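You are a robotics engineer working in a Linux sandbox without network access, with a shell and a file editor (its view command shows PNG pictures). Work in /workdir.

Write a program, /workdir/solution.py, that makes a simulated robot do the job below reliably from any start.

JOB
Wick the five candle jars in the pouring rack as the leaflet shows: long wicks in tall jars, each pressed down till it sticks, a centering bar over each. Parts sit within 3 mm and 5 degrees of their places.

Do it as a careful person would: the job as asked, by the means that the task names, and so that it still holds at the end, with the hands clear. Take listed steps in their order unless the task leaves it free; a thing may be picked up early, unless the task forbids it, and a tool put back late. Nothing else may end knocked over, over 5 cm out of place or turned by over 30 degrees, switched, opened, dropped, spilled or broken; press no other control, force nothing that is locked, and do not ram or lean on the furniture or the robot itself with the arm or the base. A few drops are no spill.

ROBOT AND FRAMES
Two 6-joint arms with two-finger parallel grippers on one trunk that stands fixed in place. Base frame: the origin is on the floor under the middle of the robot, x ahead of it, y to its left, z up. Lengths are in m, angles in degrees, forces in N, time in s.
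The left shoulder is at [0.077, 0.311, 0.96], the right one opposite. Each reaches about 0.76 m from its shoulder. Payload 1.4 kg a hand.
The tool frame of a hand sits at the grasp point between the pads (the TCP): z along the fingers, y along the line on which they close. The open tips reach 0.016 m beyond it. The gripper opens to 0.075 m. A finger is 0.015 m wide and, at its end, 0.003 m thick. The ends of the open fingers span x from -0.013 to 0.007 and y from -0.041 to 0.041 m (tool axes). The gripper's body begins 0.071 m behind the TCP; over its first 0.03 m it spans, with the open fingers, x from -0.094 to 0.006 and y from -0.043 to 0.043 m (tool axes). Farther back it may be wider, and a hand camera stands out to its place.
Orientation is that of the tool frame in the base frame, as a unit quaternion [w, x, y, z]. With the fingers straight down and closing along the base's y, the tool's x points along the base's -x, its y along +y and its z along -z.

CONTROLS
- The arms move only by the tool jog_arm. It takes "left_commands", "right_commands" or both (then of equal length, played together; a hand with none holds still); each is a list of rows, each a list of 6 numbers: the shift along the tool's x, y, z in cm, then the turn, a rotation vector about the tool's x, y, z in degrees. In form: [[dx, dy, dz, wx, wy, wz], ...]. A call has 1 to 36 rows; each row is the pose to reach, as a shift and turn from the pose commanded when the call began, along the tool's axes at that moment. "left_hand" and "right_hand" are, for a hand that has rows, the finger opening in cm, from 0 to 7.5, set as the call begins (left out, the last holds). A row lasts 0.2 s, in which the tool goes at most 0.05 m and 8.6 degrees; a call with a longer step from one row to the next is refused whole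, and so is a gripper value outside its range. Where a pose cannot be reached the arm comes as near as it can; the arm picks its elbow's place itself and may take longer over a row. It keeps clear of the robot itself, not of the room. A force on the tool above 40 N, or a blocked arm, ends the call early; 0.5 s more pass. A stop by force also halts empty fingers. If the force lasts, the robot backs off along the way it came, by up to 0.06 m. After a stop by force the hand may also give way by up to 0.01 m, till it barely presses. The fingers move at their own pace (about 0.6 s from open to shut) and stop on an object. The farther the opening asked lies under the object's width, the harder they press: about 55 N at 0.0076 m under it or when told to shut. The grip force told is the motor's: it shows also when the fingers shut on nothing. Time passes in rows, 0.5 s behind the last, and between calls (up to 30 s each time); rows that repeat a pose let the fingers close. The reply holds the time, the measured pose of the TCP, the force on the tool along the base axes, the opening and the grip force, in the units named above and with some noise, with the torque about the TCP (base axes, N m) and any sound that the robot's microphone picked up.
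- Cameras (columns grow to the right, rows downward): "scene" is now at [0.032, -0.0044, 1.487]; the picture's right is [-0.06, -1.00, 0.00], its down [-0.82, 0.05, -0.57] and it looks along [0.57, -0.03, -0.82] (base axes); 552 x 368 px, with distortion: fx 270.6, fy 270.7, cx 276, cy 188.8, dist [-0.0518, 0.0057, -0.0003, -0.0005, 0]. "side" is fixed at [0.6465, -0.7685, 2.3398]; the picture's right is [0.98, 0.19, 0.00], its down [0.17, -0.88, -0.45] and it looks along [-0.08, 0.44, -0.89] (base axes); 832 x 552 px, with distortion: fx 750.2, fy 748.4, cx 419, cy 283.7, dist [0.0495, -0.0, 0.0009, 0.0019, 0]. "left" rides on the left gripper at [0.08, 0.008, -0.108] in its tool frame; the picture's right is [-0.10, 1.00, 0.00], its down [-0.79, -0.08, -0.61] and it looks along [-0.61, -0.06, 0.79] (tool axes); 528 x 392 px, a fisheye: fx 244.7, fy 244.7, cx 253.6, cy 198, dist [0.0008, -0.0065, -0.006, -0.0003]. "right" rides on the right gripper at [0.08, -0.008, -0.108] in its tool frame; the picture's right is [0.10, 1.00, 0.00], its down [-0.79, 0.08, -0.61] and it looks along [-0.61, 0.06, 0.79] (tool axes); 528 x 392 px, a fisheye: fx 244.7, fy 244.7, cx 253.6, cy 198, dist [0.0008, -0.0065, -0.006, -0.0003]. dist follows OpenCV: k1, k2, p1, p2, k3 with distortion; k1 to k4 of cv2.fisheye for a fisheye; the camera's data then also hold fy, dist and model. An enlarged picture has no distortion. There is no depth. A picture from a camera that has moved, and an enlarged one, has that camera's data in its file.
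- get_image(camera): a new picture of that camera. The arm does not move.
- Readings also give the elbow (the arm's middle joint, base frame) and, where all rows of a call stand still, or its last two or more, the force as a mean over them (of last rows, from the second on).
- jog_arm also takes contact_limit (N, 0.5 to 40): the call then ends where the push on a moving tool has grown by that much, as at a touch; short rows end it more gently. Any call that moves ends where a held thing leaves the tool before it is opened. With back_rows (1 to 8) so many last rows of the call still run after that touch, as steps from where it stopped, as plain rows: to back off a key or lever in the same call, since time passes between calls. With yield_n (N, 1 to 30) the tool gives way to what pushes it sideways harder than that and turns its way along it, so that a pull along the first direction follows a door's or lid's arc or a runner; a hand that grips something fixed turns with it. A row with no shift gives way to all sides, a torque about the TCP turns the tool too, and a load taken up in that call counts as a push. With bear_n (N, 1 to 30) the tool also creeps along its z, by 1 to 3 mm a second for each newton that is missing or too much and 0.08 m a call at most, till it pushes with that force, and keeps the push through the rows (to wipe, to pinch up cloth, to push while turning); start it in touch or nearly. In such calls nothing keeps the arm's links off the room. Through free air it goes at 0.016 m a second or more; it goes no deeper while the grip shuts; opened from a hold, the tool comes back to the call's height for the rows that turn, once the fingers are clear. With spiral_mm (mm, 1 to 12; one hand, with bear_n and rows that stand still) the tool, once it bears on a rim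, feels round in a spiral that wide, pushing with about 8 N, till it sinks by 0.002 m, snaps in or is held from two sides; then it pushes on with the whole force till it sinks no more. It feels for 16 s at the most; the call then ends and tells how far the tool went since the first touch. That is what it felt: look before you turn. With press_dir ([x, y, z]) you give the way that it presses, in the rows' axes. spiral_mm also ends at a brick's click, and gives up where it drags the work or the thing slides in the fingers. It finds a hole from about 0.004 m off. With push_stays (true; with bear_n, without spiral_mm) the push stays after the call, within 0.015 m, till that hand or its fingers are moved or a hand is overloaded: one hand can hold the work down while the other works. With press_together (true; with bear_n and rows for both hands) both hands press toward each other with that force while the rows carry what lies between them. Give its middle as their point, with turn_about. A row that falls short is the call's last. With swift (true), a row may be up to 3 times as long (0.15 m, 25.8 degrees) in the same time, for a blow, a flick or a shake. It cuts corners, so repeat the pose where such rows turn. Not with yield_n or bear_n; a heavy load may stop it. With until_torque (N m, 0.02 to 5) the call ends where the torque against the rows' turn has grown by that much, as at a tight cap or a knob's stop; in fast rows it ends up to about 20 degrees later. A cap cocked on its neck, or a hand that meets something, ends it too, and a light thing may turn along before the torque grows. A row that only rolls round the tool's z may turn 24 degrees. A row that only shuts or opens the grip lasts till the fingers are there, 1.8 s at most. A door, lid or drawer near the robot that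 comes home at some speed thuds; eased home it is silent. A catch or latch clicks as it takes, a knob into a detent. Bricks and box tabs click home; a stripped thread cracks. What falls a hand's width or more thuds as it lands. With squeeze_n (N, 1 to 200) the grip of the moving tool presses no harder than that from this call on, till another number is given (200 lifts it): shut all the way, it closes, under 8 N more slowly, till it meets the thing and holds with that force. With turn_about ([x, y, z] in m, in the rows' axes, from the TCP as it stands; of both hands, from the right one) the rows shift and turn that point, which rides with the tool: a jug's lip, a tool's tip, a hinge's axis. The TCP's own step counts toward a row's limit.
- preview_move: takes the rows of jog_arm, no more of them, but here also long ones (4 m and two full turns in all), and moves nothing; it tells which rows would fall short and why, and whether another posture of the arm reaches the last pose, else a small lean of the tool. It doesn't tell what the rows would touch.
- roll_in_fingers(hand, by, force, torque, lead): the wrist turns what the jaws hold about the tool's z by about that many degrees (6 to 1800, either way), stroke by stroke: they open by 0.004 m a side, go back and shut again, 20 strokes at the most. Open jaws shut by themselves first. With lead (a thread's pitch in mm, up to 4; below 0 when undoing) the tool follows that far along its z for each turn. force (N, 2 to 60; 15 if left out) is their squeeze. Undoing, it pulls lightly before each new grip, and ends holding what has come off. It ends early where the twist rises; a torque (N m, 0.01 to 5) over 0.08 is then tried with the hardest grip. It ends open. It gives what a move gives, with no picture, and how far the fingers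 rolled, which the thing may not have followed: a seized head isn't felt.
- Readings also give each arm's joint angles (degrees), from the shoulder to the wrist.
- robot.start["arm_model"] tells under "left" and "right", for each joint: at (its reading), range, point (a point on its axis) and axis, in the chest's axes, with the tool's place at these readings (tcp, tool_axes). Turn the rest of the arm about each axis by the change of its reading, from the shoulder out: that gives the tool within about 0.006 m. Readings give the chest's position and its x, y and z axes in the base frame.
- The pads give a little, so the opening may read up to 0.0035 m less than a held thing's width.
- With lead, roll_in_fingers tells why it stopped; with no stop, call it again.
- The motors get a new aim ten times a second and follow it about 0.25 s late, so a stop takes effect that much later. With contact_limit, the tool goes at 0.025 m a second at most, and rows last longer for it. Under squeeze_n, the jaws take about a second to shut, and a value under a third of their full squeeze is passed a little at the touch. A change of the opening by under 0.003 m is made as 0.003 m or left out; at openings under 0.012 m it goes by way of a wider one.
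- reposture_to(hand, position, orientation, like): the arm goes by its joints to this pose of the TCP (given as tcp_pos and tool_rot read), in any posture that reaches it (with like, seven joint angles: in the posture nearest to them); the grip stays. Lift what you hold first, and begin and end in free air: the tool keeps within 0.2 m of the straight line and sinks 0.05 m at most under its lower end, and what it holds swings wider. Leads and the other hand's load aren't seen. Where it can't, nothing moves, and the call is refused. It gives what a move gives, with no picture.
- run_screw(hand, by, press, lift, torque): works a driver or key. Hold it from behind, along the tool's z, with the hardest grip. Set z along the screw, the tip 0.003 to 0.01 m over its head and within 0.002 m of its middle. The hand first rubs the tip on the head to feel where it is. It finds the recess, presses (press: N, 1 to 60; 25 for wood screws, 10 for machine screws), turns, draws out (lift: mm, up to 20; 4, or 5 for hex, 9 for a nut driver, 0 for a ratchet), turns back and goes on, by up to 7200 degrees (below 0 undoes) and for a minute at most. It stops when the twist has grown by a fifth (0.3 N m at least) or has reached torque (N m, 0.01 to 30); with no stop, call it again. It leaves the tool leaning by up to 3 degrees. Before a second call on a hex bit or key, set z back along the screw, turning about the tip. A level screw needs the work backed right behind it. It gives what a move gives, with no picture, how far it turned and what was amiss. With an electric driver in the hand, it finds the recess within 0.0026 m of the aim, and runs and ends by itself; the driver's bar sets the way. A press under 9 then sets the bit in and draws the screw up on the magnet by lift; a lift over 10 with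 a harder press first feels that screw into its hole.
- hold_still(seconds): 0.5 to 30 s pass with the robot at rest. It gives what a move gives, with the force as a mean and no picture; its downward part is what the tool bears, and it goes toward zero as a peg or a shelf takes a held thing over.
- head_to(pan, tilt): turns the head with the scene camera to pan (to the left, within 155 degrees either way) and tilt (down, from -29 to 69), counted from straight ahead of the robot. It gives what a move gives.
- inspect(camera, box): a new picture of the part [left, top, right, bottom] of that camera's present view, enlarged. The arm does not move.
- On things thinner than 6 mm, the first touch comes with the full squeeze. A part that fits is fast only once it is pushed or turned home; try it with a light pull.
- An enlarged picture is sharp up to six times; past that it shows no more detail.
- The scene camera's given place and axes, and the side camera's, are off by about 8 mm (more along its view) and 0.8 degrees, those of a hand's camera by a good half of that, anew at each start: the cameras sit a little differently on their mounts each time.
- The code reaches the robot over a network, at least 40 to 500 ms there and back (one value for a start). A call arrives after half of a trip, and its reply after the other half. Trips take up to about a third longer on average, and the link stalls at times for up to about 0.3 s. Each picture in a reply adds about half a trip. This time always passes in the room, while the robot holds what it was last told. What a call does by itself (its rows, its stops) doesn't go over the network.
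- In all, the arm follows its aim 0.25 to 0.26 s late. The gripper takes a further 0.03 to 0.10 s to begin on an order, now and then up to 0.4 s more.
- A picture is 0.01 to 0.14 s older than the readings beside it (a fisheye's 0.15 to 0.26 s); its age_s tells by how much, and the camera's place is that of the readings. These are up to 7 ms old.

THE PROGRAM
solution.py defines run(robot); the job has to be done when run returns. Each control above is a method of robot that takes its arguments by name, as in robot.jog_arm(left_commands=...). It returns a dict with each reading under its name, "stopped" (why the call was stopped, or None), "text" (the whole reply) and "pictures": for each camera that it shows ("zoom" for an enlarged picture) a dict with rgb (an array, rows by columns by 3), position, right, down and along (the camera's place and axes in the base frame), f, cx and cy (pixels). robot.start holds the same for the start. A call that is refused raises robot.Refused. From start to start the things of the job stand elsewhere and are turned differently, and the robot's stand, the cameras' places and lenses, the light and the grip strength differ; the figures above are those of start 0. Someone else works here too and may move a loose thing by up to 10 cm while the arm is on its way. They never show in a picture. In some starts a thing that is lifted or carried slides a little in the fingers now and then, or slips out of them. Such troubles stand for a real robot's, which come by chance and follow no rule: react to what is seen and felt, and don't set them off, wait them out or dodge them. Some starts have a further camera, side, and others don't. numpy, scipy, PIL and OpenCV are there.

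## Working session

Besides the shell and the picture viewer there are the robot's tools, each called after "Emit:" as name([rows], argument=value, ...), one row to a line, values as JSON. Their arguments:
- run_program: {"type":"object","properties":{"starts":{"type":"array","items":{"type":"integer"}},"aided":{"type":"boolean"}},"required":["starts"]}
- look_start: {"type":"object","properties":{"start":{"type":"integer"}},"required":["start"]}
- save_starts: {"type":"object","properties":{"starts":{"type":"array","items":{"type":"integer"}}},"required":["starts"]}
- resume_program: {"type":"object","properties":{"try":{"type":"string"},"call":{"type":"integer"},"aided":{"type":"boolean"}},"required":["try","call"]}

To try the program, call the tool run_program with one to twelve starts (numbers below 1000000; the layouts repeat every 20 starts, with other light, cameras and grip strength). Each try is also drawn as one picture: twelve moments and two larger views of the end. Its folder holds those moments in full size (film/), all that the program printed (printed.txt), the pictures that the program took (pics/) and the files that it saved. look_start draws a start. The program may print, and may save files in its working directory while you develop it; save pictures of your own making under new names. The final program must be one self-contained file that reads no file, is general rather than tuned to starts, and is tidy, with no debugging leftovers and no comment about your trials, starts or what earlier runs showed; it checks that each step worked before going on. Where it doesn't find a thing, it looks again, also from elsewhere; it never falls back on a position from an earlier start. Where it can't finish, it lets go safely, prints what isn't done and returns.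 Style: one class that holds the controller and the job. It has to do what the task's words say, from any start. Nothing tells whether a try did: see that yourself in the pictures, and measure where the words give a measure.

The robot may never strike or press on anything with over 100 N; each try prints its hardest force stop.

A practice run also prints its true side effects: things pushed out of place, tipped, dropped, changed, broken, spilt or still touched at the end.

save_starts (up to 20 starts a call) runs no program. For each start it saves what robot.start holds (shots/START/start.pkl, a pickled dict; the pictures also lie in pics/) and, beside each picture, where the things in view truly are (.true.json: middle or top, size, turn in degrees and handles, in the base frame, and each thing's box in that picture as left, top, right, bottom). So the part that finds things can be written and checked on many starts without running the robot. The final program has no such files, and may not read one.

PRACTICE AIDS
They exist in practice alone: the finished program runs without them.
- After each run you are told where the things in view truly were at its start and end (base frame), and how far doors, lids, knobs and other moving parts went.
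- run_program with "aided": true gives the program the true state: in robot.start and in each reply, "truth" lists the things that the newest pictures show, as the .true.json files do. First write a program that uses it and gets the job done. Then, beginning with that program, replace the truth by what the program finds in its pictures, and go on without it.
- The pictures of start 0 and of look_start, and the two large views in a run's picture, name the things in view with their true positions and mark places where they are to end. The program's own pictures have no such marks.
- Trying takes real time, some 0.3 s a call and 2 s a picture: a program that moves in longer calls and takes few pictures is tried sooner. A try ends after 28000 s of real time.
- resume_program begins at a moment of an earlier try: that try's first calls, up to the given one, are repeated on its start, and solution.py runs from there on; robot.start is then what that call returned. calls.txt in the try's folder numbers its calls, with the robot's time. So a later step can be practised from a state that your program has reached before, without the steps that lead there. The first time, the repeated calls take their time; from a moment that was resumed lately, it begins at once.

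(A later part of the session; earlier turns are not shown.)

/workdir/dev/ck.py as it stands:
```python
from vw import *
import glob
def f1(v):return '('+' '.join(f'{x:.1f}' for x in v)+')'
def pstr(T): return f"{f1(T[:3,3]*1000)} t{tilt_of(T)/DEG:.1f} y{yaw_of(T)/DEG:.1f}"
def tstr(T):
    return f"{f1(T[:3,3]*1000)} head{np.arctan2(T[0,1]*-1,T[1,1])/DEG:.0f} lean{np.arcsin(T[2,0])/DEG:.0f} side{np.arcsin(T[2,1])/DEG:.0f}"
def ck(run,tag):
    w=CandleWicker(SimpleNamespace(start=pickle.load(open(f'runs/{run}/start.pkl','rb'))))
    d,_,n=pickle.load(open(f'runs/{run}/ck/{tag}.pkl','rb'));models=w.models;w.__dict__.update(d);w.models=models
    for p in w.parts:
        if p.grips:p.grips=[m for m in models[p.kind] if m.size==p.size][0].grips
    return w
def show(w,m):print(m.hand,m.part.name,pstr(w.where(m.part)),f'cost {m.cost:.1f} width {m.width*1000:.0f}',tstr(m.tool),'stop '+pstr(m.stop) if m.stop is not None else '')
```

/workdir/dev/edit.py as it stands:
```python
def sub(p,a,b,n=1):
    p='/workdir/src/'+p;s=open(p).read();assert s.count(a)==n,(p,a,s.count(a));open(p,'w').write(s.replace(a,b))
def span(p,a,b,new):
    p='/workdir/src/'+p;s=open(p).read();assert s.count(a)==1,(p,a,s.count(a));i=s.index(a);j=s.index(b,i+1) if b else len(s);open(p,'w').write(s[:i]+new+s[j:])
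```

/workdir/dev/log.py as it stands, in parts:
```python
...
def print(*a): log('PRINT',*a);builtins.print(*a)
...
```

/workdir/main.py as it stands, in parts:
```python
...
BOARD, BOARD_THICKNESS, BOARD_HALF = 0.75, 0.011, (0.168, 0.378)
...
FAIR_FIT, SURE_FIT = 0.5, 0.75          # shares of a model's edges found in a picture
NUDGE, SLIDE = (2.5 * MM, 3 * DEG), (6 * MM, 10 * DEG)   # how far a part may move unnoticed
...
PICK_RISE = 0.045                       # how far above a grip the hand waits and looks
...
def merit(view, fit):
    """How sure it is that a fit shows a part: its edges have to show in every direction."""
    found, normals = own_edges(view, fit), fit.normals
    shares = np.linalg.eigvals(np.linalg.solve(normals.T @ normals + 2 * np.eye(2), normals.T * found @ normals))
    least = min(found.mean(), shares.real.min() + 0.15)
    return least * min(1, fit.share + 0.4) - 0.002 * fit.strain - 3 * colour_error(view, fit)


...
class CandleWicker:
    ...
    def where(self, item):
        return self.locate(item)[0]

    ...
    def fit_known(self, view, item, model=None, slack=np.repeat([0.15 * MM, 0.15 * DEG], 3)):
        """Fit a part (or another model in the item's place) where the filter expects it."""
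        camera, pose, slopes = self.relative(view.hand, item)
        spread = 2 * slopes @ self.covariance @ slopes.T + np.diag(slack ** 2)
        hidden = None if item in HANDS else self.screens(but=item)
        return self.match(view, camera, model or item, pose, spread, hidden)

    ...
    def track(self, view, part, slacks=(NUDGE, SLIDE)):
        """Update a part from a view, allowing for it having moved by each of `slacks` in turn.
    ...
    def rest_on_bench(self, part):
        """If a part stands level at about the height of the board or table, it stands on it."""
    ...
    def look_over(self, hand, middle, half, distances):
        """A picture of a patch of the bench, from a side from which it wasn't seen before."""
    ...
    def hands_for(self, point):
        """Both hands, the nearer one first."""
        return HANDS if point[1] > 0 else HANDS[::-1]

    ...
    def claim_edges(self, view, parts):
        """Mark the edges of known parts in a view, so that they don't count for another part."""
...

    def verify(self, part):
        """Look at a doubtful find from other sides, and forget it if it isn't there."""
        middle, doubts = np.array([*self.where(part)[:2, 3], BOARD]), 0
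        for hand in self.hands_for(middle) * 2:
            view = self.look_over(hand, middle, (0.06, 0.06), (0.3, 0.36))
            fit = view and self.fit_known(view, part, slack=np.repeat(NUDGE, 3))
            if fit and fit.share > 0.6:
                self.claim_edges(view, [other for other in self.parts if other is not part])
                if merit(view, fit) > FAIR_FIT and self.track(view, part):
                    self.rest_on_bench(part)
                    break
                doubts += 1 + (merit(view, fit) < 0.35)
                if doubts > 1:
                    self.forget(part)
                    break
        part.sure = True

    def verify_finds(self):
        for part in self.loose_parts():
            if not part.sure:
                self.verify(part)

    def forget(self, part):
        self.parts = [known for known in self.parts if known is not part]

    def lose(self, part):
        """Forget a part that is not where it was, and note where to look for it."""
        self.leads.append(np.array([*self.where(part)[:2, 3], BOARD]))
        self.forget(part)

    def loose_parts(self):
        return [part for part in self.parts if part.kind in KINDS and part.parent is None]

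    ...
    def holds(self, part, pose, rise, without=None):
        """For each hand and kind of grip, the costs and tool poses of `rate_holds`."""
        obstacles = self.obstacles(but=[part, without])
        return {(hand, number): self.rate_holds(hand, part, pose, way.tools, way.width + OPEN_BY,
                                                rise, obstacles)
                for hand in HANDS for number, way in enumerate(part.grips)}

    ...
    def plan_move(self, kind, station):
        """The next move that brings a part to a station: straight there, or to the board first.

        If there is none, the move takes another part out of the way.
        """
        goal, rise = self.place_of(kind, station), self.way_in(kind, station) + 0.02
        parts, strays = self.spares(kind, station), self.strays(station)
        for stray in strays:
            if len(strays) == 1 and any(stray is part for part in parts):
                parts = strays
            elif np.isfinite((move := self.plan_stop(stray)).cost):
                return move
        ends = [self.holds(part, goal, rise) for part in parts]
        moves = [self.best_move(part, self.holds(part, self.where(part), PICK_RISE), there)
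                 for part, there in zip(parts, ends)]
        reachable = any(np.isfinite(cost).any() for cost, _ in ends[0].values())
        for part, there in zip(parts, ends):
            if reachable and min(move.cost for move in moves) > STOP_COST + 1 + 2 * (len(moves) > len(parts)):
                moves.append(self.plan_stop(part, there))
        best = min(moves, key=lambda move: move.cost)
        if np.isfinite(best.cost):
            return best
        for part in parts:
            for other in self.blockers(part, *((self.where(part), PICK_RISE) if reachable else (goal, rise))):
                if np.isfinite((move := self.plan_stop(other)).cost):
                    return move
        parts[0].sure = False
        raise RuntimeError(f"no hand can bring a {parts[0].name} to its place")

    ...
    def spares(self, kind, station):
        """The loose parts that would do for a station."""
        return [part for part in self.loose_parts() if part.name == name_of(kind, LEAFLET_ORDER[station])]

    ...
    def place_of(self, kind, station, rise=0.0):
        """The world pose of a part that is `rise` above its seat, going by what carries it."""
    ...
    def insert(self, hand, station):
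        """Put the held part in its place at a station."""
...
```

```bash
cd /workdir && export OMP_NUM_THREADS=1 && awk '/^FILL jar 0/{c++} c==1' runs/016_start5/out.txt | cut -c1-210 | grep -v '^    view' | sed -n '1,175p'
```

```text
FILL jar 0 [879s t322]
  PLAN left short jar at (371.8 431.2 750.4) t0.1 y-163.4 cost 2.7 width 50 tool (366.4 429.6 790.4) head17 lean-45 side-0  0s
  PICK  [879s t322]
    jog left n1 {'left_hand': 6.4} t325 at (431.9 380.8 939.8) lag (0.3 -1.6 -3.6) (0.0 0.3 -0.0) F (1.0 -0.5 -0.6) w 0.064 
  TRAVEL left (366.4 429.6 835.4) head17 lean-45 side-0 [881s t325]
    jog left n13  t329 at (369.5 430.4 834.4) lag (2.8 0.2 -1.1) (-0.1 0.3 -0.4) F (0.4 0.4 0.1) w 0.064 
      short jar: True q0.89/s2/v1.00 d (-0.1 0.0 -0.1) (0.0 0.0 -0.0) now (371.7 431.2 750.3) t0.1 y-163.4
    jog left n2  t331 at (368.3 428.9 815.2) lag (1.9 -0.8 2.5) (-0.1 -0.4 -0.3) F (-0.6 -0.2 1.4) w 0.064 
      err (1.9 -0.7 2.4) (-0.1 -0.4 -0.3) push trim (0.0 0.0 0.0)
    jog left n1  t332 at (367.6 429.3 812.7) lag (2.7 -0.9 1.5) (-0.1 -0.2 -0.2) F (1.3 0.6 -0.9) w 0.064 
      err (1.2 -0.4 -0.2) (-0.1 -0.2 -0.2) push trim (-1.5 0.6 -1.7)
      short jar: True q0.93/s1/v1.00 d (0.0 -0.0 0.0) (-0.0 0.0 0.0) now (371.7 431.2 750.3) t0.2 y-163.4
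    jog left n2  t335 at (366.7 430.4 790.6) lag (1.8 0.2 2.0) (-0.0 -0.5 0.1) F (0.4 -0.1 1.6) w 0.064 
      err (0.3 0.8 0.3) (-0.1 -0.5 0.1) push trim (-1.5 0.6 -1.7)
      short jar: True q0.92/s2/v1.00 d (0.0 -0.0 -0.0) (0.0 -0.0 -0.0) now (371.7 431.2 750.3) t0.1 y-163.4
    jog left n1  t337 at (366.6 430.6 790.8) lag (1.7 0.5 2.1) (-0.1 -0.4 -0.1) F (0.3 0.4 1.6) w 0.064 
      err (0.2 1.0 0.4) (-0.2 -0.4 -0.1) push trim (-1.5 0.6 -1.7)
    jog left n1  t338 at (365.7 429.5 790.4) lag (0.9 -0.2 1.7) (-0.2 -0.3 -0.1) F (-0.2 -0.1 1.0) w 0.064 
      err (-0.7 -0.1 0.0) (-0.2 -0.3 -0.1) push trim (-1.6 0.1 -1.7)
    jog left n1 {'left_hand': 0, 'squeeze_n': 40} t340 at (365.2 429.9 790.2) lag (0.3 0.2 1.6) (-0.0 -0.4 -0.0) F (-0.2 -0.6 0.3) w 0.0491 
  -> pick True
  INSERT left 0 [899s t340]
  LIFT left [899s t340]
    jog left n4  t341 at (364.0 429.3 814.0) lag (-3.6 -2.5 -5.2) (-0.2 0.7 0.1) F (0.1 0.6 -3.7) w 0.0491 
      err (-1.2 -0.6 -1.2) (0.3 -0.3 0.1) push trim (-1.6 0.1 0.0)
      short jar: True q0.95/s1/v0.84 d (0.1 0.4 -0.8) (0.1 -0.5 -0.0) now (369.7 431.5 773.8) t0.5 y-163.3
  BRING short jar rise -7.6 0.0300 [905s t341]
  TRAVEL left (587.5 -84.5 828.7) head-45 lean-45 side-0 [905s t341]
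    jog left n5  t345 at (363.0 428.4 887.6) lag (-3.5 -2.9 -6.6) (-0.6 1.2 -0.1) F (0.6 0.0 -1.1) w 0.0491 
    jog left n29  t352 at (590.4 -82.0 895.3) lag (0.0 4.9 -2.8) (0.6 0.7 0.4) F (-7.3 5.8 -1.7) w 0.0491 
    jog left n4  t354 at (592.0 -84.7 841.0) lag (0.8 2.7 3.5) (0.4 0.3 0.3) F (0.0 0.3 -0.9) w 0.0491 
      rack: True q0.71/s1/v0.26 q0.73/s0/v0.26 d (0.0 -0.0 -0.0) (0.0 -0.0 -0.0) now (592.6 66.6 749.8) t0.1 y89.8
      short jar: True q0.75/s5/v0.83 q0.76/s0/v0.85 d (-0.2 0.3 0.1) (0.0 -0.1 0.0) now (597.1 -90.3 801.2) t1.0 y135.2
  TRAVEL left (587.7 -84.7 828.6) head-45 lean-45 side-0 [926s t354]
    jog left n2  t357 at (585.5 -81.6 821.6) lag (-5.7 5.7 -16.3) (1.2 1.5 0.3) F (-4.5 2.9 -0.6) w 0.0491 
    jog left n2  t359 at (585.3 -82.8 824.2) lag (-5.9 4.5 -13.6) (1.1 1.3 0.2) F (0.3 -0.8 -0.2) w 0.0491 
      rack: True q0.73/s4/v0.18 q0.75/s1/v0.18 d (0.0 -0.0 -0.0) (-0.0 0.0 -0.0) now (592.6 66.6 749.8) t0.1 y89.8
      short jar: True q0.87/s2/v0.85 d (-0.1 0.1 0.1) (0.0 0.0 -0.0) now (589.7 -87.7 783.1) t0.4 y135.0
  POST_WATCH short jar rise 30.0 0.0120 [934s t359]
    jog right n12  t363 at (496.0 -243.4 885.7) lag (2.7 1.2 1.7) (-0.4 -0.6 0.3) F (-0.2 0.3 0.2) w 0.075 
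      rack: True q0.72/s1/v0.59 q0.73/s1/v0.59 d (-0.0 0.0 -0.0) (0.0 0.0 -0.0) now (592.6 66.6 749.8) t0.1 y89.8
      short jar: True q0.77/s20/v0.59 q0.79/s1/v0.58 q0.81/s0/v0.59 d (0.4 0.1 0.5) (-0.1 0.4 0.0) now (589.6 -86.8 783.1) t0.6 y134.9
      rack: True q0.69/s1/v0.18 q0.72/s1/v0.18 d (0.0 0.0 0.0) (0.0 0.0 0.0) now (592.6 66.6 749.8) t0.1 y89.8
      short jar: True q0.90/s5/v0.84 d (-0.3 -0.1 -0.3) (-0.1 -0.1 0.0) now (589.8 -88.1 783.5) t0.5 y135.0
  SEAT_PART short jar rise 30.0 0 0.0120 0 [952s t363]
  SINK short jar rise 30.0 0.0190 0.0100 0.0015 [952s t363]
    jog left n3  t369 at (587.8 -85.5 822.5) lag (-3.4 2.1 -8.4) (0.6 1.2 0.1) F (-1.7 2.0 -0.4) w 0.0491 
      err (0.2 -0.6 0.7) (-0.2 0.0 0.1) push trim (0.0 0.0 0.0)
    jog left n3  t371 at (586.6 -85.9 816.8) lag (-4.4 1.4 -9.0) (0.6 1.3 -0.1) F (-6.6 5.2 0.1) w 0.0491 
      err (-0.9 -1.0 0.2) (-0.2 0.1 -0.1) push trim (-0.1 0.3 0.0)
    jog left n2  t372 at (586.8 -85.6 816.2) lag (-4.7 1.1 -9.6) (0.7 1.4 -0.0) F (-2.0 2.0 -0.5) w 0.0491 
      err (-0.7 -0.7 -0.4) (-0.1 0.2 -0.0) push trim (0.4 0.8 0.0)
  -> sink True risen 17.8
      rack: True q0.72/s1/v0.50 q0.72/s0/v0.50 d (-0.0 0.0 -0.0) (-0.0 -0.0 -0.0) now (592.6 66.6 749.8) t0.1 y89.8
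      short jar: True q0.77/s9/v0.58 d (-0.0 0.3 0.4) (-0.0 0.0 0.0) now (591.1 -89.9 776.2) t0.4 y134.8
      rack: True q0.74/s3/v0.17 q0.76/s2/v0.17 d (-0.0 0.0 0.0) (0.0 0.0 0.0) now (592.6 66.6 749.8) t0.1 y89.8
      short jar: True q0.90/s2/v0.84 d (-0.1 0.0 -0.1) (-0.0 0.0 0.0) now (591.1 -90.7 776.6) t0.2 y134.8
  SINK short jar rise 18.2 0.0110 0.0030 0.0008 [966s t372]
    jog left n2  t376 at (587.1 -85.3 813.3) lag (-4.8 1.2 -9.5) (0.7 1.6 -0.1) F (-1.4 1.2 -0.2) w 0.0491 
      err (-0.5 -0.3 -0.3) (-0.1 0.3 -0.1) push trim (0.7 1.2 0.0)
    jog left n2  t377 at (587.3 -86.6 812.1) lag (-5.1 -0.2 -7.5) (0.7 1.4 -0.1) F (1.9 -2.6 -0.7) w 0.0491 
      err (-0.3 -1.6 1.5) (-0.0 0.0 -0.1) push trim (1.0 1.3 0.0)
    jog left n2  t378 at (586.7 -85.0 808.2) lag (-5.7 0.7 -11.5) (0.8 1.5 -0.0) F (1.3 -1.6 -0.7) w 0.0491 
      err (-0.8 0.0 -2.4) (0.1 0.1 0.0) push trim (1.2 2.1 0.0)
    jog left n2  t380 at (587.2 -84.4 808.3) lag (-5.7 1.3 -11.4) (0.9 1.5 0.1) F (-1.8 1.7 -1.5) w 0.0491 
      err (-0.4 0.6 -2.3) (0.2 0.1 0.1) push trim (1.6 2.0 0.0)
  -> sink True risen 9.9
  SINK short jar rise 12.2 0.0120 0.0050 0.0020 [973s t380]
  -> sink True risen 9.9
  SINK short jar rise 12.2 -0.0150 0.0040 [973s t380]
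    jog left n2  t381 at (587.6 -86.0 808.2) lag (-5.6 0.1 -7.4) (0.9 1.3 -0.2) F (2.5 -3.0 -0.5) w 0.0491 
      err (-0.0 -1.0 1.6) (0.1 -0.2 -0.3) push trim (1.8 1.7 0.0)
    jog left n2  t382 at (588.1 -85.6 807.3) lag (-5.1 0.6 -4.3) (0.9 1.3 -0.2) F (-2.8 2.3 0.1) w 0.0491 
      err (0.5 -0.6 4.7) (0.1 -0.2 -0.3) push trim (1.8 1.7 0.0)
    jog left n2  t383 at (588.5 -85.3 807.0) lag (-4.8 0.9 -0.6) (1.0 1.2 -0.1) F (-2.4 2.9 2.8) w 0.0491 
      err (0.9 -0.3 8.4) (0.2 -0.2 -0.1) push trim (1.8 1.7 0.0)
    jog left n2  t385 at (589.0 -84.8 806.4) lag (-4.3 1.5 2.8) (1.0 1.2 -0.1) F (-6.4 5.2 4.3) w 0.0491 
      err (1.4 0.2 11.8) (0.2 -0.2 -0.1) push trim (1.8 1.7 0.0)
  -> sink False risen 8.0
  BEAR_DOWN short jar rise -3.8  0.0020 [988s t385]
    jog left n16  t389 at (588.1 -85.8 805.8) lag (6.5 -8.3 25.1) (-1.8 -2.2 -0.3) F (-0.2 1.5 6.2) w 0.0491 
  BEAR_DOWN short jar rise 0.0  [1002s t389]
    jog left n4  t390 at (587.6 -86.0 805.4) lag (2.0 -5.5 15.9) (-1.1 -1.2 -0.3) F (-6.0 5.1 4.1) w 0.0491 
  -> seat_part False risen 7.1
    jog left n9  t393 at (587.6 -85.0 820.5) lag (-5.3 0.8 -17.0) (1.2 1.7 -0.1) F (-2.9 2.4 -2.0) w 0.0491 
      err (0.0 -0.0 -7.8) (0.4 0.2 -0.1) push trim (1.8 1.7 0.0)
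  SEAT_PART short jar rise 30.0 0 0.0120 1 [1015s t393]
  SINK short jar rise 30.0 0.0190 0.0100 0.0015 [1015s t393]
    jog left n2  t394 at (587.6 -85.1 820.5) lag (-5.4 0.7 -13.9) (1.2 1.7 -0.1) F (-0.9 2.0 -1.0) w 0.0491 
      err (0.0 -0.1 -4.7) (0.4 0.2 -0.1) push trim (1.8 1.7 0.0)
    jog left n2  t395 at (588.4 -84.5 816.2) lag (-4.7 1.4 -15.1) (1.1 1.6 -0.2) F (2.2 -1.1 -1.7) w 0.0491 
      err (0.8 0.5 -5.9) (0.2 0.1 -0.1) push trim (1.9 1.6 0.0)
  -> sink True risen 17.8
      rack: True q0.72/s0/v0.49 q0.72/s0/v0.49 d (0.0 -0.0 0.0) (0.0 -0.0 0.0) now (592.6 66.6 749.8) t0.1 y89.8
      short jar: True q0.76/s3/v0.59 d (-0.4 0.3 -0.5) (0.0 0.0 -0.0) now (592.3 -88.5 775.3) t0.3 y134.6
      rack: True q0.75/s4/v0.16 d (0.0 0.0 0.0) (0.0 0.0 0.0) now (592.6 66.6 749.8) t0.1 y89.8
      short jar: True q0.89/s2/v0.83 d (-0.0 0.0 -0.0) (-0.0 -0.0 0.0) now (592.0 -89.9 775.5) t0.2 y134.7
  SINK short jar rise 23.8 0.0110 0.0030 0.0008 [1024s t395]
    jog left n2  t399 at (587.7 -84.4 814.9) lag (-5.2 1.8 -13.4) (1.0 1.5 -0.2) F (-1.5 1.1 -0.9) w 0.0491 
      err (-0.1 0.6 -4.3) (0.0 -0.0 -0.2) push trim (1.6 1.4 0.0)
    jog left n2  t400 at (587.9 -85.3 812.8) lag (-5.1 1.3 -12.4) (0.9 1.3 -0.4) F (2.1 -1.7 -1.1) w 0.0491 
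      err (0.2 -0.3 -3.4) (-0.1 -0.2 -0.3) push trim (1.6 1.1 0.0)
    jog left n2  t402 at (587.3 -84.6 808.8) lag (-5.6 1.7 -13.5) (1.0 1.3 -0.5) F (1.8 -1.2 -1.0) w 0.0491 
      err (-0.4 0.4 -4.4) (0.0 -0.2 -0.3) push trim (1.5 1.3 0.0)
  -> sink True risen 10.4
  SINK short jar rise 14.8 0.0120 0.0050 0.0020 [1029s t402]
  -> sink True risen 10.4
  SINK short jar rise 14.8 -0.0150 0.0040 [1029s t402]
    jog left n2  t403 at (587.3 -85.3 809.0) lag (-5.8 1.3 -9.3) (1.0 1.2 -0.5) F (-1.9 1.6 -0.8) w 0.0491 
      err (-0.5 -0.3 -0.2) (0.0 -0.2 -0.2) push trim (1.6 1.1 0.0)
    jog left n2  t404 at (588.4 -85.5 806.9) lag (-4.8 1.2 -7.3) (0.8 1.1 -0.5) F (-1.4 0.8 -0.1) w 0.0491 
      err (0.6 -0.5 1.8) (-0.2 -0.4 -0.3) push trim (1.6 1.1 0.0)
    jog left n2  t405 at (588.2 -86.0 806.9) lag (-5.0 0.7 -3.2) (0.7 1.0 -0.5) F (1.2 -0.3 2.5) w 0.0491 
      err (0.5 -1.0 5.7) (-0.2 -0.4 -0.2) push trim (1.6 1.1 0.0)
    jog left n2  t406 at (588.4 -86.1 806.3) lag (-4.9 0.7 0.2) (0.7 1.0 -0.5) F (-2.8 2.2 2.8) w 0.0491 
      err (0.6 -1.1 9.1) (-0.2 -0.4 -0.2) push trim (1.6 1.1 0.0)
    jog left n2  t408 at (588.5 -86.3 806.1) lag (-4.8 0.6 4.0) (0.8 0.9 -0.4) F (-0.7 0.2 4.6) w 0.0491 
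      err (0.7 -1.3 12.9) (-0.2 -0.5 -0.1) push trim (1.6 1.1 0.0)
    jog left n2  t409 at (588.5 -86.5 805.9) lag (-4.9 0.5 7.8) (0.7 0.9 -0.5) F (-1.3 1.4 4.8) w 0.0491 
      err (0.7 -1.5 16.7) (-0.3 -0.5 -0.2) push trim (1.6 1.1 0.0)
  -> sink False risen 7.6
  BEAR_DOWN short jar rise -9.2  0.0030 [1049s t409]
    jog left n17  t413 at (587.3 -86.5 804.2) lag (12.0 -13.0 36.4) (-3.2 -4.1 -0.3) F (-0.6 0.9 7.4) w 0.0491 
  BEAR_DOWN short jar rise 0.0  [1063s t413]
    jog left n6  t415 at (588.0 -86.5 805.4) lag (2.4 -5.4 15.9) (-1.2 -1.3 -0.3) F (-0.7 -0.1 5.0) w 0.0491 
  -> seat_part False risen 7.0
    jog left n9  t418 at (586.6 -85.1 816.3) lag (-6.4 1.3 -21.3) (1.3 1.7 -0.1) F (1.3 -0.8 -0.6) w 0.0491 
      err (-1.2 -0.1 -12.1) (0.4 0.3 0.2) push trim (1.6 1.1 0.0)
  SEAT_PART short jar rise 30.0 0 0.0120 2 [1077s t418]
  SINK short jar rise 30.0 0.0190 0.0100 0.0015 [1077s t418]
  -> sink True risen 17.8
      rack: True q0.71/s0/v0.48 q0.72/s0/v0.48 d (0.0 -0.0 -0.0) (0.0 -0.0 0.0) now (592.6 66.6 749.8) t0.1 y89.8
      short jar: True q0.77/s7/v0.64 d (-0.3 -0.1 -0.2) (0.2 0.0 0.0) now (590.4 -89.3 775.5) t0.7 y135.0
      rack: True q0.77/s7/v0.16 d (-0.0 -0.0 0.0) (0.0 0.0 -0.0) now (592.6 66.6 749.8) t0.1 y89.8
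      short jar: True q0.91/s1/v0.83 d (-0.0 0.0 -0.0) (0.0 -0.0 0.0) now (590.9 -88.9 775.7) t0.7 y135.1
  SINK short jar rise 30.0 0.0110 0.0030 0.0008 [1082s t418]
    jog left n2  t422 at (587.5 -85.3 817.2) lag (-5.5 1.2 -17.3) (1.4 1.5 -0.0) F (-1.9 0.7 -1.2) w 0.0491 
      err (-0.3 -0.3 -8.2) (0.4 0.1 0.2) push trim (1.6 1.1 0.0)
    jog left n2  t423 at (588.1 -85.7 815.7) lag (-5.1 0.8 -15.8) (1.1 1.3 -0.1) F (1.5 -1.5 -1.0) w 0.0491 
      err (0.3 -0.7 -6.7) (-0.0 -0.2 0.1) push trim (1.8 1.1 0.0)
    jog left n2  t424 at (588.3 -85.3 815.6) lag (-4.6 0.9 -15.9) (1.0 1.4 -0.2) F (1.0 -1.4 -0.9) w 0.0491 
      err (0.5 -0.3 -6.8) (-0.1 -0.0 0.0) push trim (1.6 1.4 0.0)
    jog left n2  t425 at (587.4 -85.4 813.7) lag (-5.3 0.7 -14.9) (1.1 1.3 -0.1) F (1.8 -1.3 -1.1) w 0.0491 
      err (-0.4 -0.4 -5.8) (0.0 -0.0 0.1) push trim (1.3 1.5 0.0)
    jog left n2  t427 at (586.5 -84.3 808.7) lag (-6.4 1.6 -16.9) (1.2 1.7 -0.1) F (2.5 -0.7 -0.2) w 0.0491 
      err (-1.3 0.7 -7.7) (0.2 0.3 0.1) push trim (1.5 1.7 0.0)
    jog left n2  t428 at (587.0 -84.8 809.7) lag (-6.6 1.4 -15.9) (1.2 1.6 -0.2) F (-7.2 4.4 -1.5) w 0.0491 
      err (-0.8 0.1 -6.7) (0.0 0.1 -0.1) push trim (2.2 1.3 0.0)
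    jog left n2  t429 at (589.0 -85.7 813.6) lag (-5.1 0.8 -11.9) (1.0 1.2 -0.2) F (-2.5 1.3 -1.1) w 0.0491 
      err (1.2 -0.7 -2.8) (-0.2 -0.3 -0.0) push trim (2.6 1.2 0.0)
    jog left n2  t430 at (588.4 -86.1 811.8) lag (-5.1 -0.0 -10.6) (0.9 1.1 -0.2) F (1.0 -0.8 -0.3) w 0.0491 
      err (0.6 -1.1 -1.7) (-0.2 -0.3 -0.0) push trim (1.9 1.6 0.0)
    jog left n2  t432 at (587.4 -85.0 808.4) lag (-5.7 0.5 -14.1) (1.0 1.3 -0.2) F (0.6 -0.7 -1.2) w 0.0491 
      err (-0.4 -0.0 -5.0) (-0.1 -0.0 0.0) push trim (1.6 2.2 0.0)
  -> sink True risen 10.0
  SINK short jar rise 15.0 0.0120 0.0050 0.0020 [1096s t432]
  -> sink True risen 10.0
  SINK short jar rise 15.0 -0.0150 0.0040 [1096s t432]
    jog left n2  t433 at (588.1 -85.4 808.1) lag (-5.2 0.1 -10.3) (0.8 1.0 -0.2) F (-2.0 0.5 -0.7) w 0.0491 
      err (0.3 -0.4 -1.3) (-0.2 -0.3 -0.0) push trim (1.8 2.2 0.0)
    jog left n2  t434 at (588.5 -86.2 807.5) lag (-4.8 -0.6 -6.9) (0.6 0.9 -0.1) F (0.0 0.3 1.0) w 0.0491 
      err (0.7 -1.2 2.1) (-0.4 -0.4 0.0) push trim (1.8 2.2 0.0)
    jog left n2  t436 at (588.8 -85.7 807.1) lag (-4.6 -0.0 -3.3) (0.6 0.8 -0.1) F (0.7 -0.1 1.4) w 0.0491 
      err (1.0 -0.8 5.7) (-0.4 -0.5 0.0) push trim (1.8 2.2 0.0)
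    jog left n2  t437 at (589.1 -86.1 806.9) lag (-4.3 -0.3 0.6) (0.5 0.8 -0.2) F (1.3 0.8 4.1) w 0.0491 
      err (1.3 -1.1 9.5) (-0.5 -0.5 -0.0) push trim (1.8 2.2 0.0)
    jog left n2  t438 at (589.2 -86.0 806.5) lag (-4.2 -0.1 4.2) (0.4 0.9 -0.2) F (-1.8 1.9 1.9) w 0.0491 
      err (1.4 -1.0 13.1) (-0.6 -0.4 -0.1) push trim (1.8 2.2 0.0)
    jog left n2  t439 at (589.2 -86.1 805.8) lag (-4.3 -0.1 7.5) (0.4 0.9 -0.2) F (-2.2 2.6 5.0) w 0.0491 
      err (1.4 -1.1 16.4) (-0.6 -0.4 -0.1) push trim (1.8 2.2 0.0)
  -> sink False risen 7.5
  BEAR_DOWN short jar rise -9.0  0.0040 [1116s t439]
    jog left n19  t444 at (587.4 -87.2 804.2) lag (18.5 -19.7 49.0) (-4.9 -5.6 -0.4) F (0.3 0.2 9.7) w 0.0491 
  BEAR_DOWN short jar rise 0.0  [1132s t444]
    jog left n8  t446 at (589.0 -85.6 805.4) lag (3.3 -5.5 15.9) (-1.6 -1.3 -0.4) F (-3.8 2.5 3.2) w 0.0491 
```

```bash
cd /workdir && export OMP_NUM_THREADS=1 && cat > /tmp/t.py <<'E'
import sys;sys.path[:0]=['dev','.']
from ck import *
w=ck('016_start5',333)
for p in w.parts:print(p.name,pstr(w.where(p)),p.parent is not None)
part=w.spares('jar',4)[0]
goal=w.place_of('jar',4);print(pstr(goal))
for nm,pose,rise in(('here',w.where(part),PICK_RISE),('goal',goal,.032)):
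    for k,(c,t) in w.holds(part,pose,rise).items():
        print(nm,k,[(tstr(tt)[-24:],round(float(cc),1)) for cc,tt in zip(c,t) if np.isfinite(cc)])
E
python /tmp/t.py; grep -n -A12 'VERIFY short jar \[1504' runs/016_start5/out.txt | cut -c1-200
```

```text
rack (593.0 65.7 749.8) t0.1 y89.8 False
board (531.1 66.2 750.0) t0.0 y-0.5 False
bar (506.2 -253.3 750.1) t0.1 y83.9 False
bar (408.0 -205.8 750.2) t0.1 y87.8 False
bar (507.7 -138.1 750.0) t0.1 y75.2 False
bar (593.3 -265.6 750.1) t0.1 y145.2 False
bar (639.6 -201.9 750.0) t0.1 y142.2 False
short jar (731.7 -169.4 753.9) t39.3 y179.9 False
short wick (452.5 107.5 749.7) t0.0 y36.2 False
tall wick (452.5 52.4 749.6) t0.2 y34.8 False
tall wick (452.4 -2.7 750.2) t0.1 y167.0 False
short wick (453.0 217.8 750.1) t0.0 y-140.2 False
short wick (452.9 162.6 750.1) t0.1 y-132.5 False
tall jar (363.7 194.6 749.1) t21.0 y-0.4 False
short jar (592.4 65.8 757.8) t0.1 y14.5 True
short jar (592.9 -90.4 757.9) t0.3 y179.8 True
tall jar (487.4 377.3 750.0) t0.1 y-127.8 False
(593.7 221.7 757.7) t0.1 y179.8
here ('left', 0) []
here ('left', 1) []
here ('right', 0) []
here ('right', 1) []
goal ('left', 0) [('.3) head105 lean50 side0', 3.6), ('.3) head105 lean45 side0', 1.1), ('.3) head105 lean40 side0', 0.7), ('.2) head105 lean35 side0', 0.6), ('.1) head105 lean30 side0', 0.5), ('.0) head105 lean25 side0', 0.5), ('.8) head105 lean20 side0', 0.4), ('.6) head105 lean15 side0', 0.4), ('.3) head105 lean10 side0', 0.4), ('6.0) head105 lean5 side0', 0.8), ('5.7) head105 lean0 side0', 1.7), (') head-15 lean-15 side-0', 1.2), ('1) head15 lean-20 side-0', 1.1), ('.6) head30 lean-25 side0', 1.5), ('.2) head30 lean-30 side0', 2.1), ('.7) head45 lean-35 side0', 1.7), ('.2) head45 lean-40 side0', 1.4), ('.7) head60 lean-45 side0', 1.9), ('.2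) head60 lean-50 side0', 2.6), ('.7) head60 lean-55 side0', 2.6)]
goal ('left', 1) [('.3) head105 lean50 side0', 2.4), ('.3) head105 lean45 side0', 1.1), ('.3) head105 lean40 side0', 0.6), ('.2) head105 lean35 side0', 0.5), ('.1) head105 lean30 side0', 0.4), ('.0) head105 lean25 side0', 0.3), ('.8) head105 lean20 side0', 0.2), ('.6) head105 lean15 side0', 0.1), ('.3) head105 lean10 side0', 0.2), ('2.0) head105 lean5 side0', 0.6), (') head-15 lean-15 side-0', 0.7), ('1) head15 lean-20 side-0', 0.3), ('.6) head30 lean-25 side0', 0.4), ('.1) head45 lean-30 side0', 0.6), ('.7) head45 lean-35 side0', 0.8), ('.2) head45 lean-40 side0', 0.8), ('.7) head60 lean-45 side0', 1.0), ('.2) head60 lean-50 side0', 1.4), ('.7) head60 lean-55 side0', 1.4), ('.2) head45 lean-60 side0', 3.2)]
goal ('right', 0) []
goal ('right', 1) []
1004:  VERIFY short jar [1504s t658]
1005-  look_over right (731.7 -169.4 750.0) none
1006-  look_over left (731.7 -169.4 750.0) none
1007-  look_over right (731.7 -169.4 750.0) none
1008-  look_over left (731.7 -169.4 750.0) none
1009-FILL jar 4 [1504s t658]
1010-FAILURE ('jar', 4) RuntimeError('no hand can bring a short jar to its place') plan_move:1807 < fill:2154 < work:2252
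1011-PRINT no hand can bring a short jar to its place
1012-CHECKPOINT 333 call 333
1013-  VERIFY short jar [1505s t658]
1014-  look_over right (731.7 -169.4 750.0) none
1015-  look_over left (731.7 -169.4 750.0) none
1016-  look_over right (731.7 -169.4 750.0) none
```

```bash
cd /workdir && export OMP_NUM_THREADS=1 && grep -n -B14 -A3 'LOSE short jar' runs/016_start5/out.txt | cut -c1-200 | head -40; grep -n -B3 'ENTER short jar 0.54' runs/016_start5/out.txt | cut -c1-200; cat dev/vw.py | head -50
```

```text
298-      short wick: True q0.76/s6/v0.89 d (0.1 0.0 -0.0) (0.0 0.0 0.0) now (452.5 107.7 749.8) t0.1 y36.2
299-      tall wick: True q0.63/s8/v0.95 d (0.1 -0.0 -0.1) (0.0 0.0 0.0) now (452.4 52.5 749.6) t0.2 y34.8
300-      tall wick: True q0.57/s6/v1.00 d (0.2 0.0 -0.3) (0.0 0.1 0.0) now (452.6 -2.6 750.0) t0.1 y167.0
301-      short wick: True q0.62/s6/v0.88 d (0.0 0.0 0.1) (-0.0 0.0 -0.0) now (453.2 217.8 750.3) t0.1 y-140.2
302-      short wick: False q0.62/s17/v0.87 d (0.0 0.0 0.0) (0.0 0.0 0.0) now (452.9 162.7 750.1) t0.1 y-132.5
303-    view 63 right f1575 grain 0.017 call 96
304-      short wick: True q0.75/s4/v0.89 q0.79/s2/v0.89 d (-0.1 0.1 0.4) (-0.0 -0.0 -0.0) now (452.8 162.8 750.5) t0.1 y-132.5
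305-      tall jar: True q0.61/s3/v0.95 d (-0.1 0.1 0.3) (0.0 -0.0 0.0) now (363.8 194.8 749.2) t21.0 y-0.4
306-      short jar: False q0.63/s20/v1.00 d (0.0 0.0 0.0) (0.0 0.0 0.0) now (644.2 325.9 750.3) t0.1 y54.6
307-    view 64 right f1531 grain 0.018 call 97
308-      short jar: True q0.57/s9/v1.00 q0.65/s6/v0.94 d (-0.3 -0.2 -0.3) (-0.0 0.0 -0.0) now (643.9 325.7 750.0) t0.1 y54.6
309-      short jar: False q0.61/s31/v0.86 d (0.0 0.0 0.0) (0.0 0.0 0.0) now (517.2 473.7 739.9) t0.2 y-178.4
310-    view 65 right f1555 grain 0.019 call 98
311-      short jar: False q0.43/s8/v0.88 q0.62/s26/v0.98 q0.60/s5/v0.98 d (0.0 0.0 0.0) (0.0 0.0 0.0) now (517.2 473.7 739.9) t0.2 y-178.4
312:  LOSE short jar [680s t242]
313-  FORGET short jar [680s t242]
314-      short jar: True q0.68/s14/v0.95 d (0.1 0.1 0.3) (0.0 -0.0 0.0) now (372.4 431.5 750.3) t0.1 y-163.4
315-    view 66 right f1040 grain 0.008 call 99
113-    view 27 right f1217 grain 0.008 call 51
114-    ENTER bar 0.85 (639.1 -201.7 749.9) t0.0 y142.2
115-    view 28 right f1453 grain 0.008 call 52
116:    ENTER short jar 0.54 (740.3 -189.0 747.3) t33.3 y179.9
import sys;sys.path[:0]=['dev','.']
from t1 import *
def load(run,n):
    d=pickle.load(open(f'runs/{run}/views/{n:04d}.pkl','rb'));d['pic']['rgb']=cv2.imdecode(d['pic']['rgb'],1);return d
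if __name__=='__main__':
    run=sys.argv[1];ims=[];raw='raw' in sys.argv
    for n in [int(a) for a in sys.argv[2:] if a!='raw']:
        d=load(run,n);im=overlay(SimpleNamespace(picture=d['pic']),[] if raw else [f for _,_,f in d['fits']],1.5)
        cv2.putText(im,f"{n} {d['hand']}",(5,25),0,.9,(255,255,0),2);ims.append(im)
    c=min(len(ims),3);k=600 if len(ims)>2 else 790;sheet(ims,'v/a.png',c,k,k)
import copy
_cache={}
def blank(run):
    if run not in _cache:_cache[run]=CandleWicker(SimpleNamespace(start=pickle.load(open(f'runs/{run}/start.pkl','rb'))))
    w=copy.copy(_cache[run]);w.parts=[];w.arms={h:copy.copy(a) for h,a in w.arms.items()};w.stations=[{} for _ in range(5)];w.looked_at=[];return w
def rebuild(run,n):
    d=load(run,n)
    w=blank(run);sn=d['snap'];w.state=sn['state'];w.covariance=sn['cov'].astype(float)
    for k,sz,pose,par,sts,*x in sn['parts']:
        if (k,sz) not in _cache:_cache[k,sz]=new_part(k,sz)
        p=copy.copy(_cache[k,sz]);p.pose,p.parent,p.states=pose,par,sts;p.lost=False;p.play=NUDGE;p.flat=not p.grips;w.parts.append(p)
        if x:p.lost,p.play=x
        if k in('rack','board'):setattr(w,k,p)
    for p in w.parts:
        if isinstance(p.parent,int):p.parent=w.parts[p.parent]
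    for h in HANDS:w.arms[h].reading,w.arms[h].opening=sn['arms'][h]
    return w,w.new_view(d['hand'],d['pic']),d
```

```bash
cd /workdir && export OMP_NUM_THREADS=1 && python dev/vw.py 016_start5 28 62 65 64 && sed -n 286,297p runs/016_start5/out.txt | cut -c1-200
```

```text
  look_over right (413.2 -262.8 750.0) 
      rack: True q0.61/s2/v0.87 d (0.0 -0.0 -0.0) (0.0 -0.0 0.0) now (592.5 66.7 749.7) t0.2 y89.8
      bar: True q0.78/s1/v1.00 d (-0.1 0.0 0.0) (-0.0 0.0 -0.1) now (506.3 -253.3 750.1) t0.1 y83.8
      bar: False q0.72/s13/v1.00 d (0.0 0.0 0.0) (0.0 0.0 0.0) now (408.4 -205.9 750.3) t0.0 y87.8
    view 61 right f1371 grain 0.008 call 94
      bar: True q0.76/s3/v1.00 d (-0.1 0.0 0.1) (-0.1 -0.0 -0.1) now (408.3 -205.8 750.4) t0.1 y87.7
      bar: True q0.72/s3/v1.00 d (0.1 -0.0 -0.1) (0.0 -0.0 0.0) now (507.9 -138.2 749.9) t0.1 y75.2
      bar: True q0.76/s3/v1.00 d (0.2 -0.1 -0.1) (-0.0 -0.0 -0.0) now (593.5 -265.7 749.8) t0.1 y145.2
      bar: True q0.67/s4/v1.00 d (0.2 -0.1 -0.2) (-0.0 -0.0 -0.0) now (639.8 -201.9 749.7) t0.0 y142.2
      short jar: True q0.66/s4/v1.00 d (-2.6 2.7 1.6) (0.2 0.3 -0.1) now (732.6 -175.0 752.2) t30.0 y179.9
      short wick: False q0.66/s25/v0.88 d (0.0 0.0 0.0) (0.0 0.0 0.0) now (452.4 107.7 749.8) t0.1 y36.2
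    view 62 right f1580 grain 0.016 call 95
```

View /workdir/v/a.png

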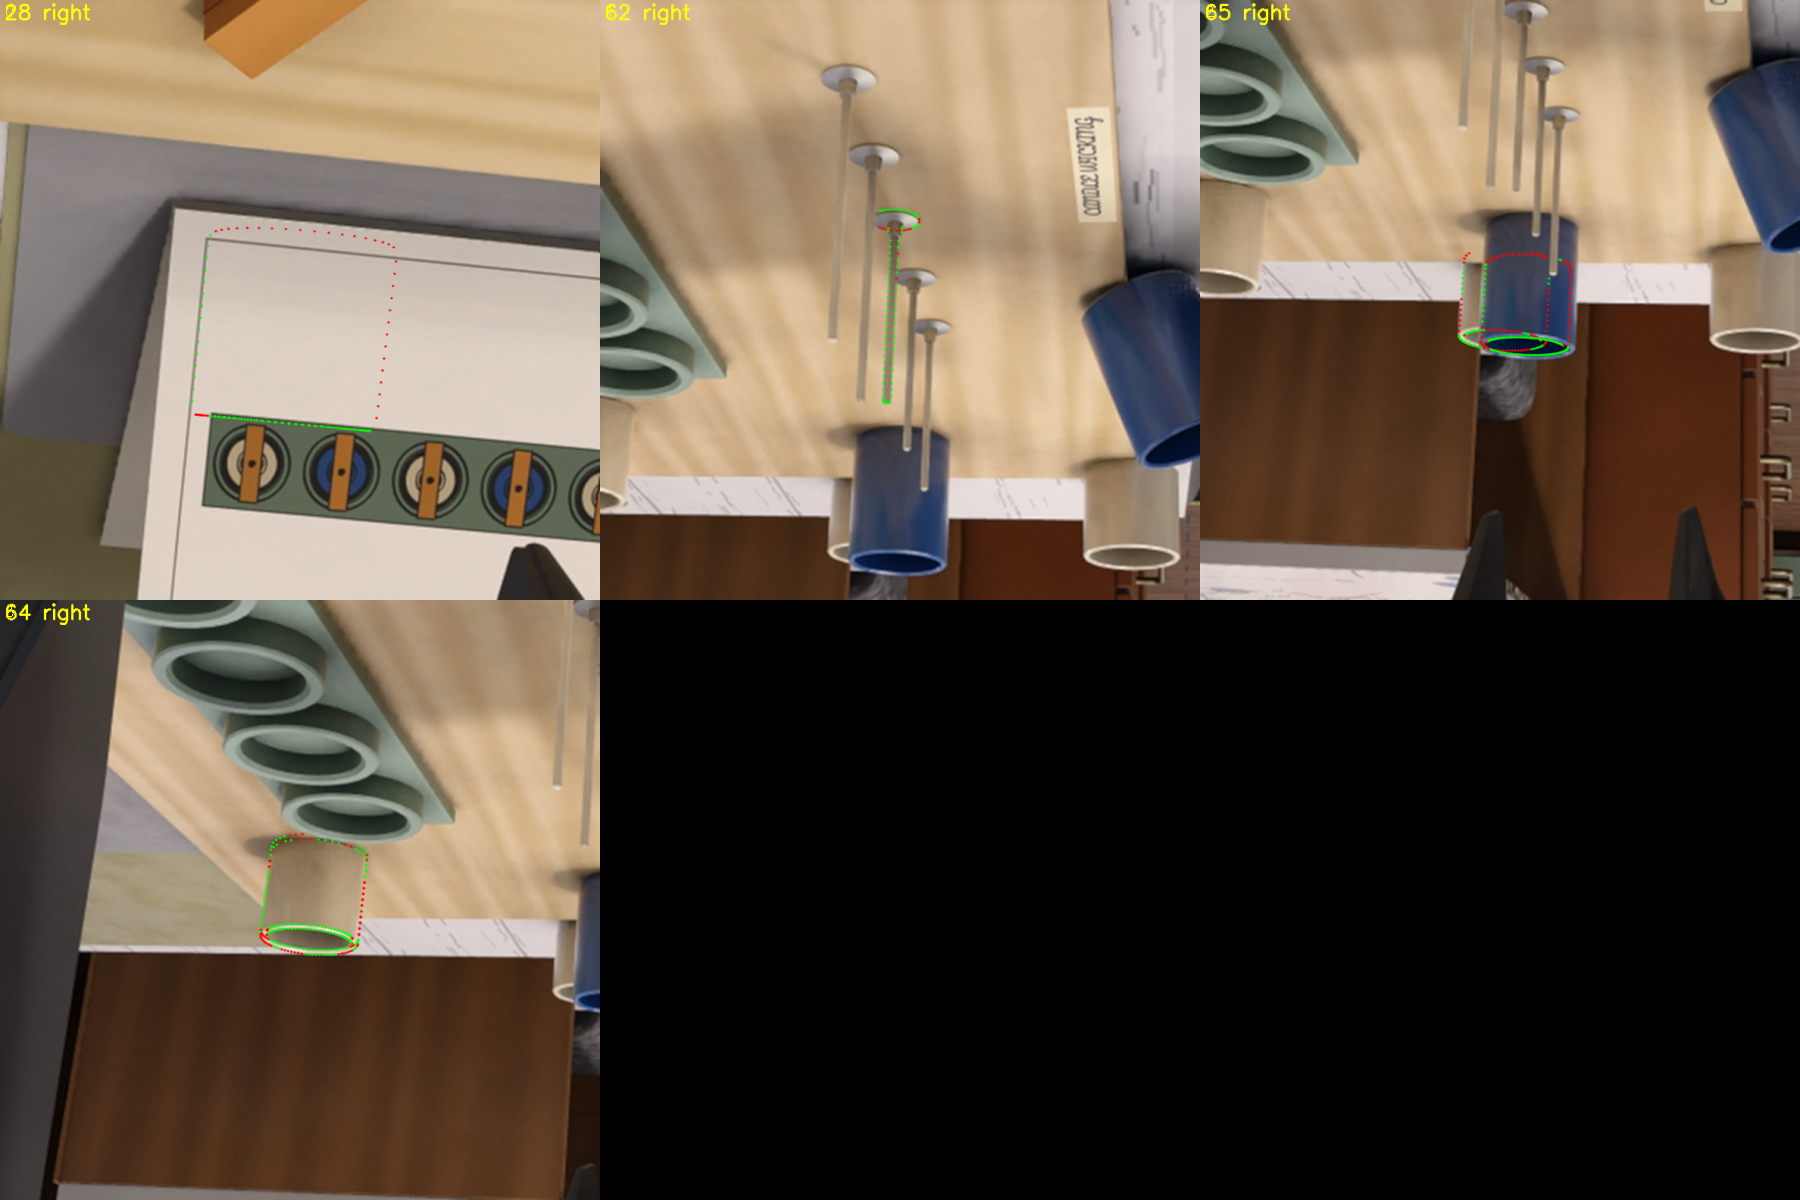

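```bash
cd /workdir && export OMP_NUM_THREADS=1 && cat > /tmp/e.py <<'E'
import sys;sys.path.insert(0,'dev')
from edit import *
sub('g_plan.py',"        parts[0].sure = False\n","        self.lose(parts[0])     # it may have been misjudged: find it anew\n")
span('f_find.py','    def verify(self, part):','    def verify_finds','''    def verify(self, part):
        """Look at a doubtful find from other sides. Forget it if it isn't there, or no hand gets near it."""
        middle, doubts, near = np.array([*self.where(part)[:2, 3], BOARD]), 0, False
        part.sure = True
        for hand in self.hands_for(middle) * 2:
            view = self.look_over(hand, middle, (0.06, 0.06), (0.3, 0.36))
            fit = view and self.fit_known(view, part, slack=np.repeat(NUDGE, 3))
            near = near or view is not None
            if fit and fit.share > 0.6:
                self.claim_edges(view, [other for other in self.parts if other is not part])
                if merit(view, fit) > FAIR_FIT and self.track(view, part):
                    self.rest_on_bench(part)
                    return
                doubts += 1 + (merit(view, fit) < 0.35)
                if doubts > 1:
                    break
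        if doubts > 1 or not near:
            self.forget(part)

''')
sub('f_find.py','''        for part in self.loose_parts():
            found = self.track(view, part, ())
''','''        for part in self.loose_parts():
            inside = np.linalg.norm(self.where(part)[:3, 3] - middle) < 0.22
            found = self.track(view, part, ()) if inside else None
''')
E
cat dev/edit.py; python /tmp/e.py && bash dev/mk.sh dev/log.py && grep -n -A26 'def verify(' main.py
```

```text
def sub(p,a,b,n=1):
    p='/workdir/src/'+p;s=open(p).read();assert s.count(a)==n,(p,a,s.count(a));open(p,'w').write(s.replace(a,b))
def span(p,a,b,new):
    p='/workdir/src/'+p;s=open(p).read();assert s.count(a)==1,(p,a,s.count(a));i=s.index(a);j=s.index(b,i+1) if b else len(s);open(p,'w').write(s[:i]+new+s[j:])
1584:    def verify(self, part):
1585-        """Look at a doubtful find from other sides. Forget it if it isn't there, or no hand gets near it."""
1586-        middle, doubts, near = np.array([*self.where(part)[:2, 3], BOARD]), 0, False
1587-        part.sure = True
1588-        for hand in self.hands_for(middle) * 2:
1589-            view = self.look_over(hand, middle, (0.06, 0.06), (0.3, 0.36))
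1590-            fit = view and self.fit_known(view, part, slack=np.repeat(NUDGE, 3))
1591-            near = near or view is not None
1592-            if fit and fit.share > 0.6:
1593-                self.claim_edges(view, [other for other in self.parts if other is not part])
1594-                if merit(view, fit) > FAIR_FIT and self.track(view, part):
1595-                    self.rest_on_bench(part)
1596-                    return
1597-                doubts += 1 + (merit(view, fit) < 0.35)
1598-                if doubts > 1:
1599-                    break
1600-        if doubts > 1 or not near:
1601-            self.forget(part)
1602-
1603-    def verify_finds(self):
1604-        for part in self.loose_parts():
1605-            if not part.sure:
1606-                self.verify(part)
1607-
1608-    def forget(self, part):
1609-        self.parts = [known for known in self.parts if known is not part]
1610-
```

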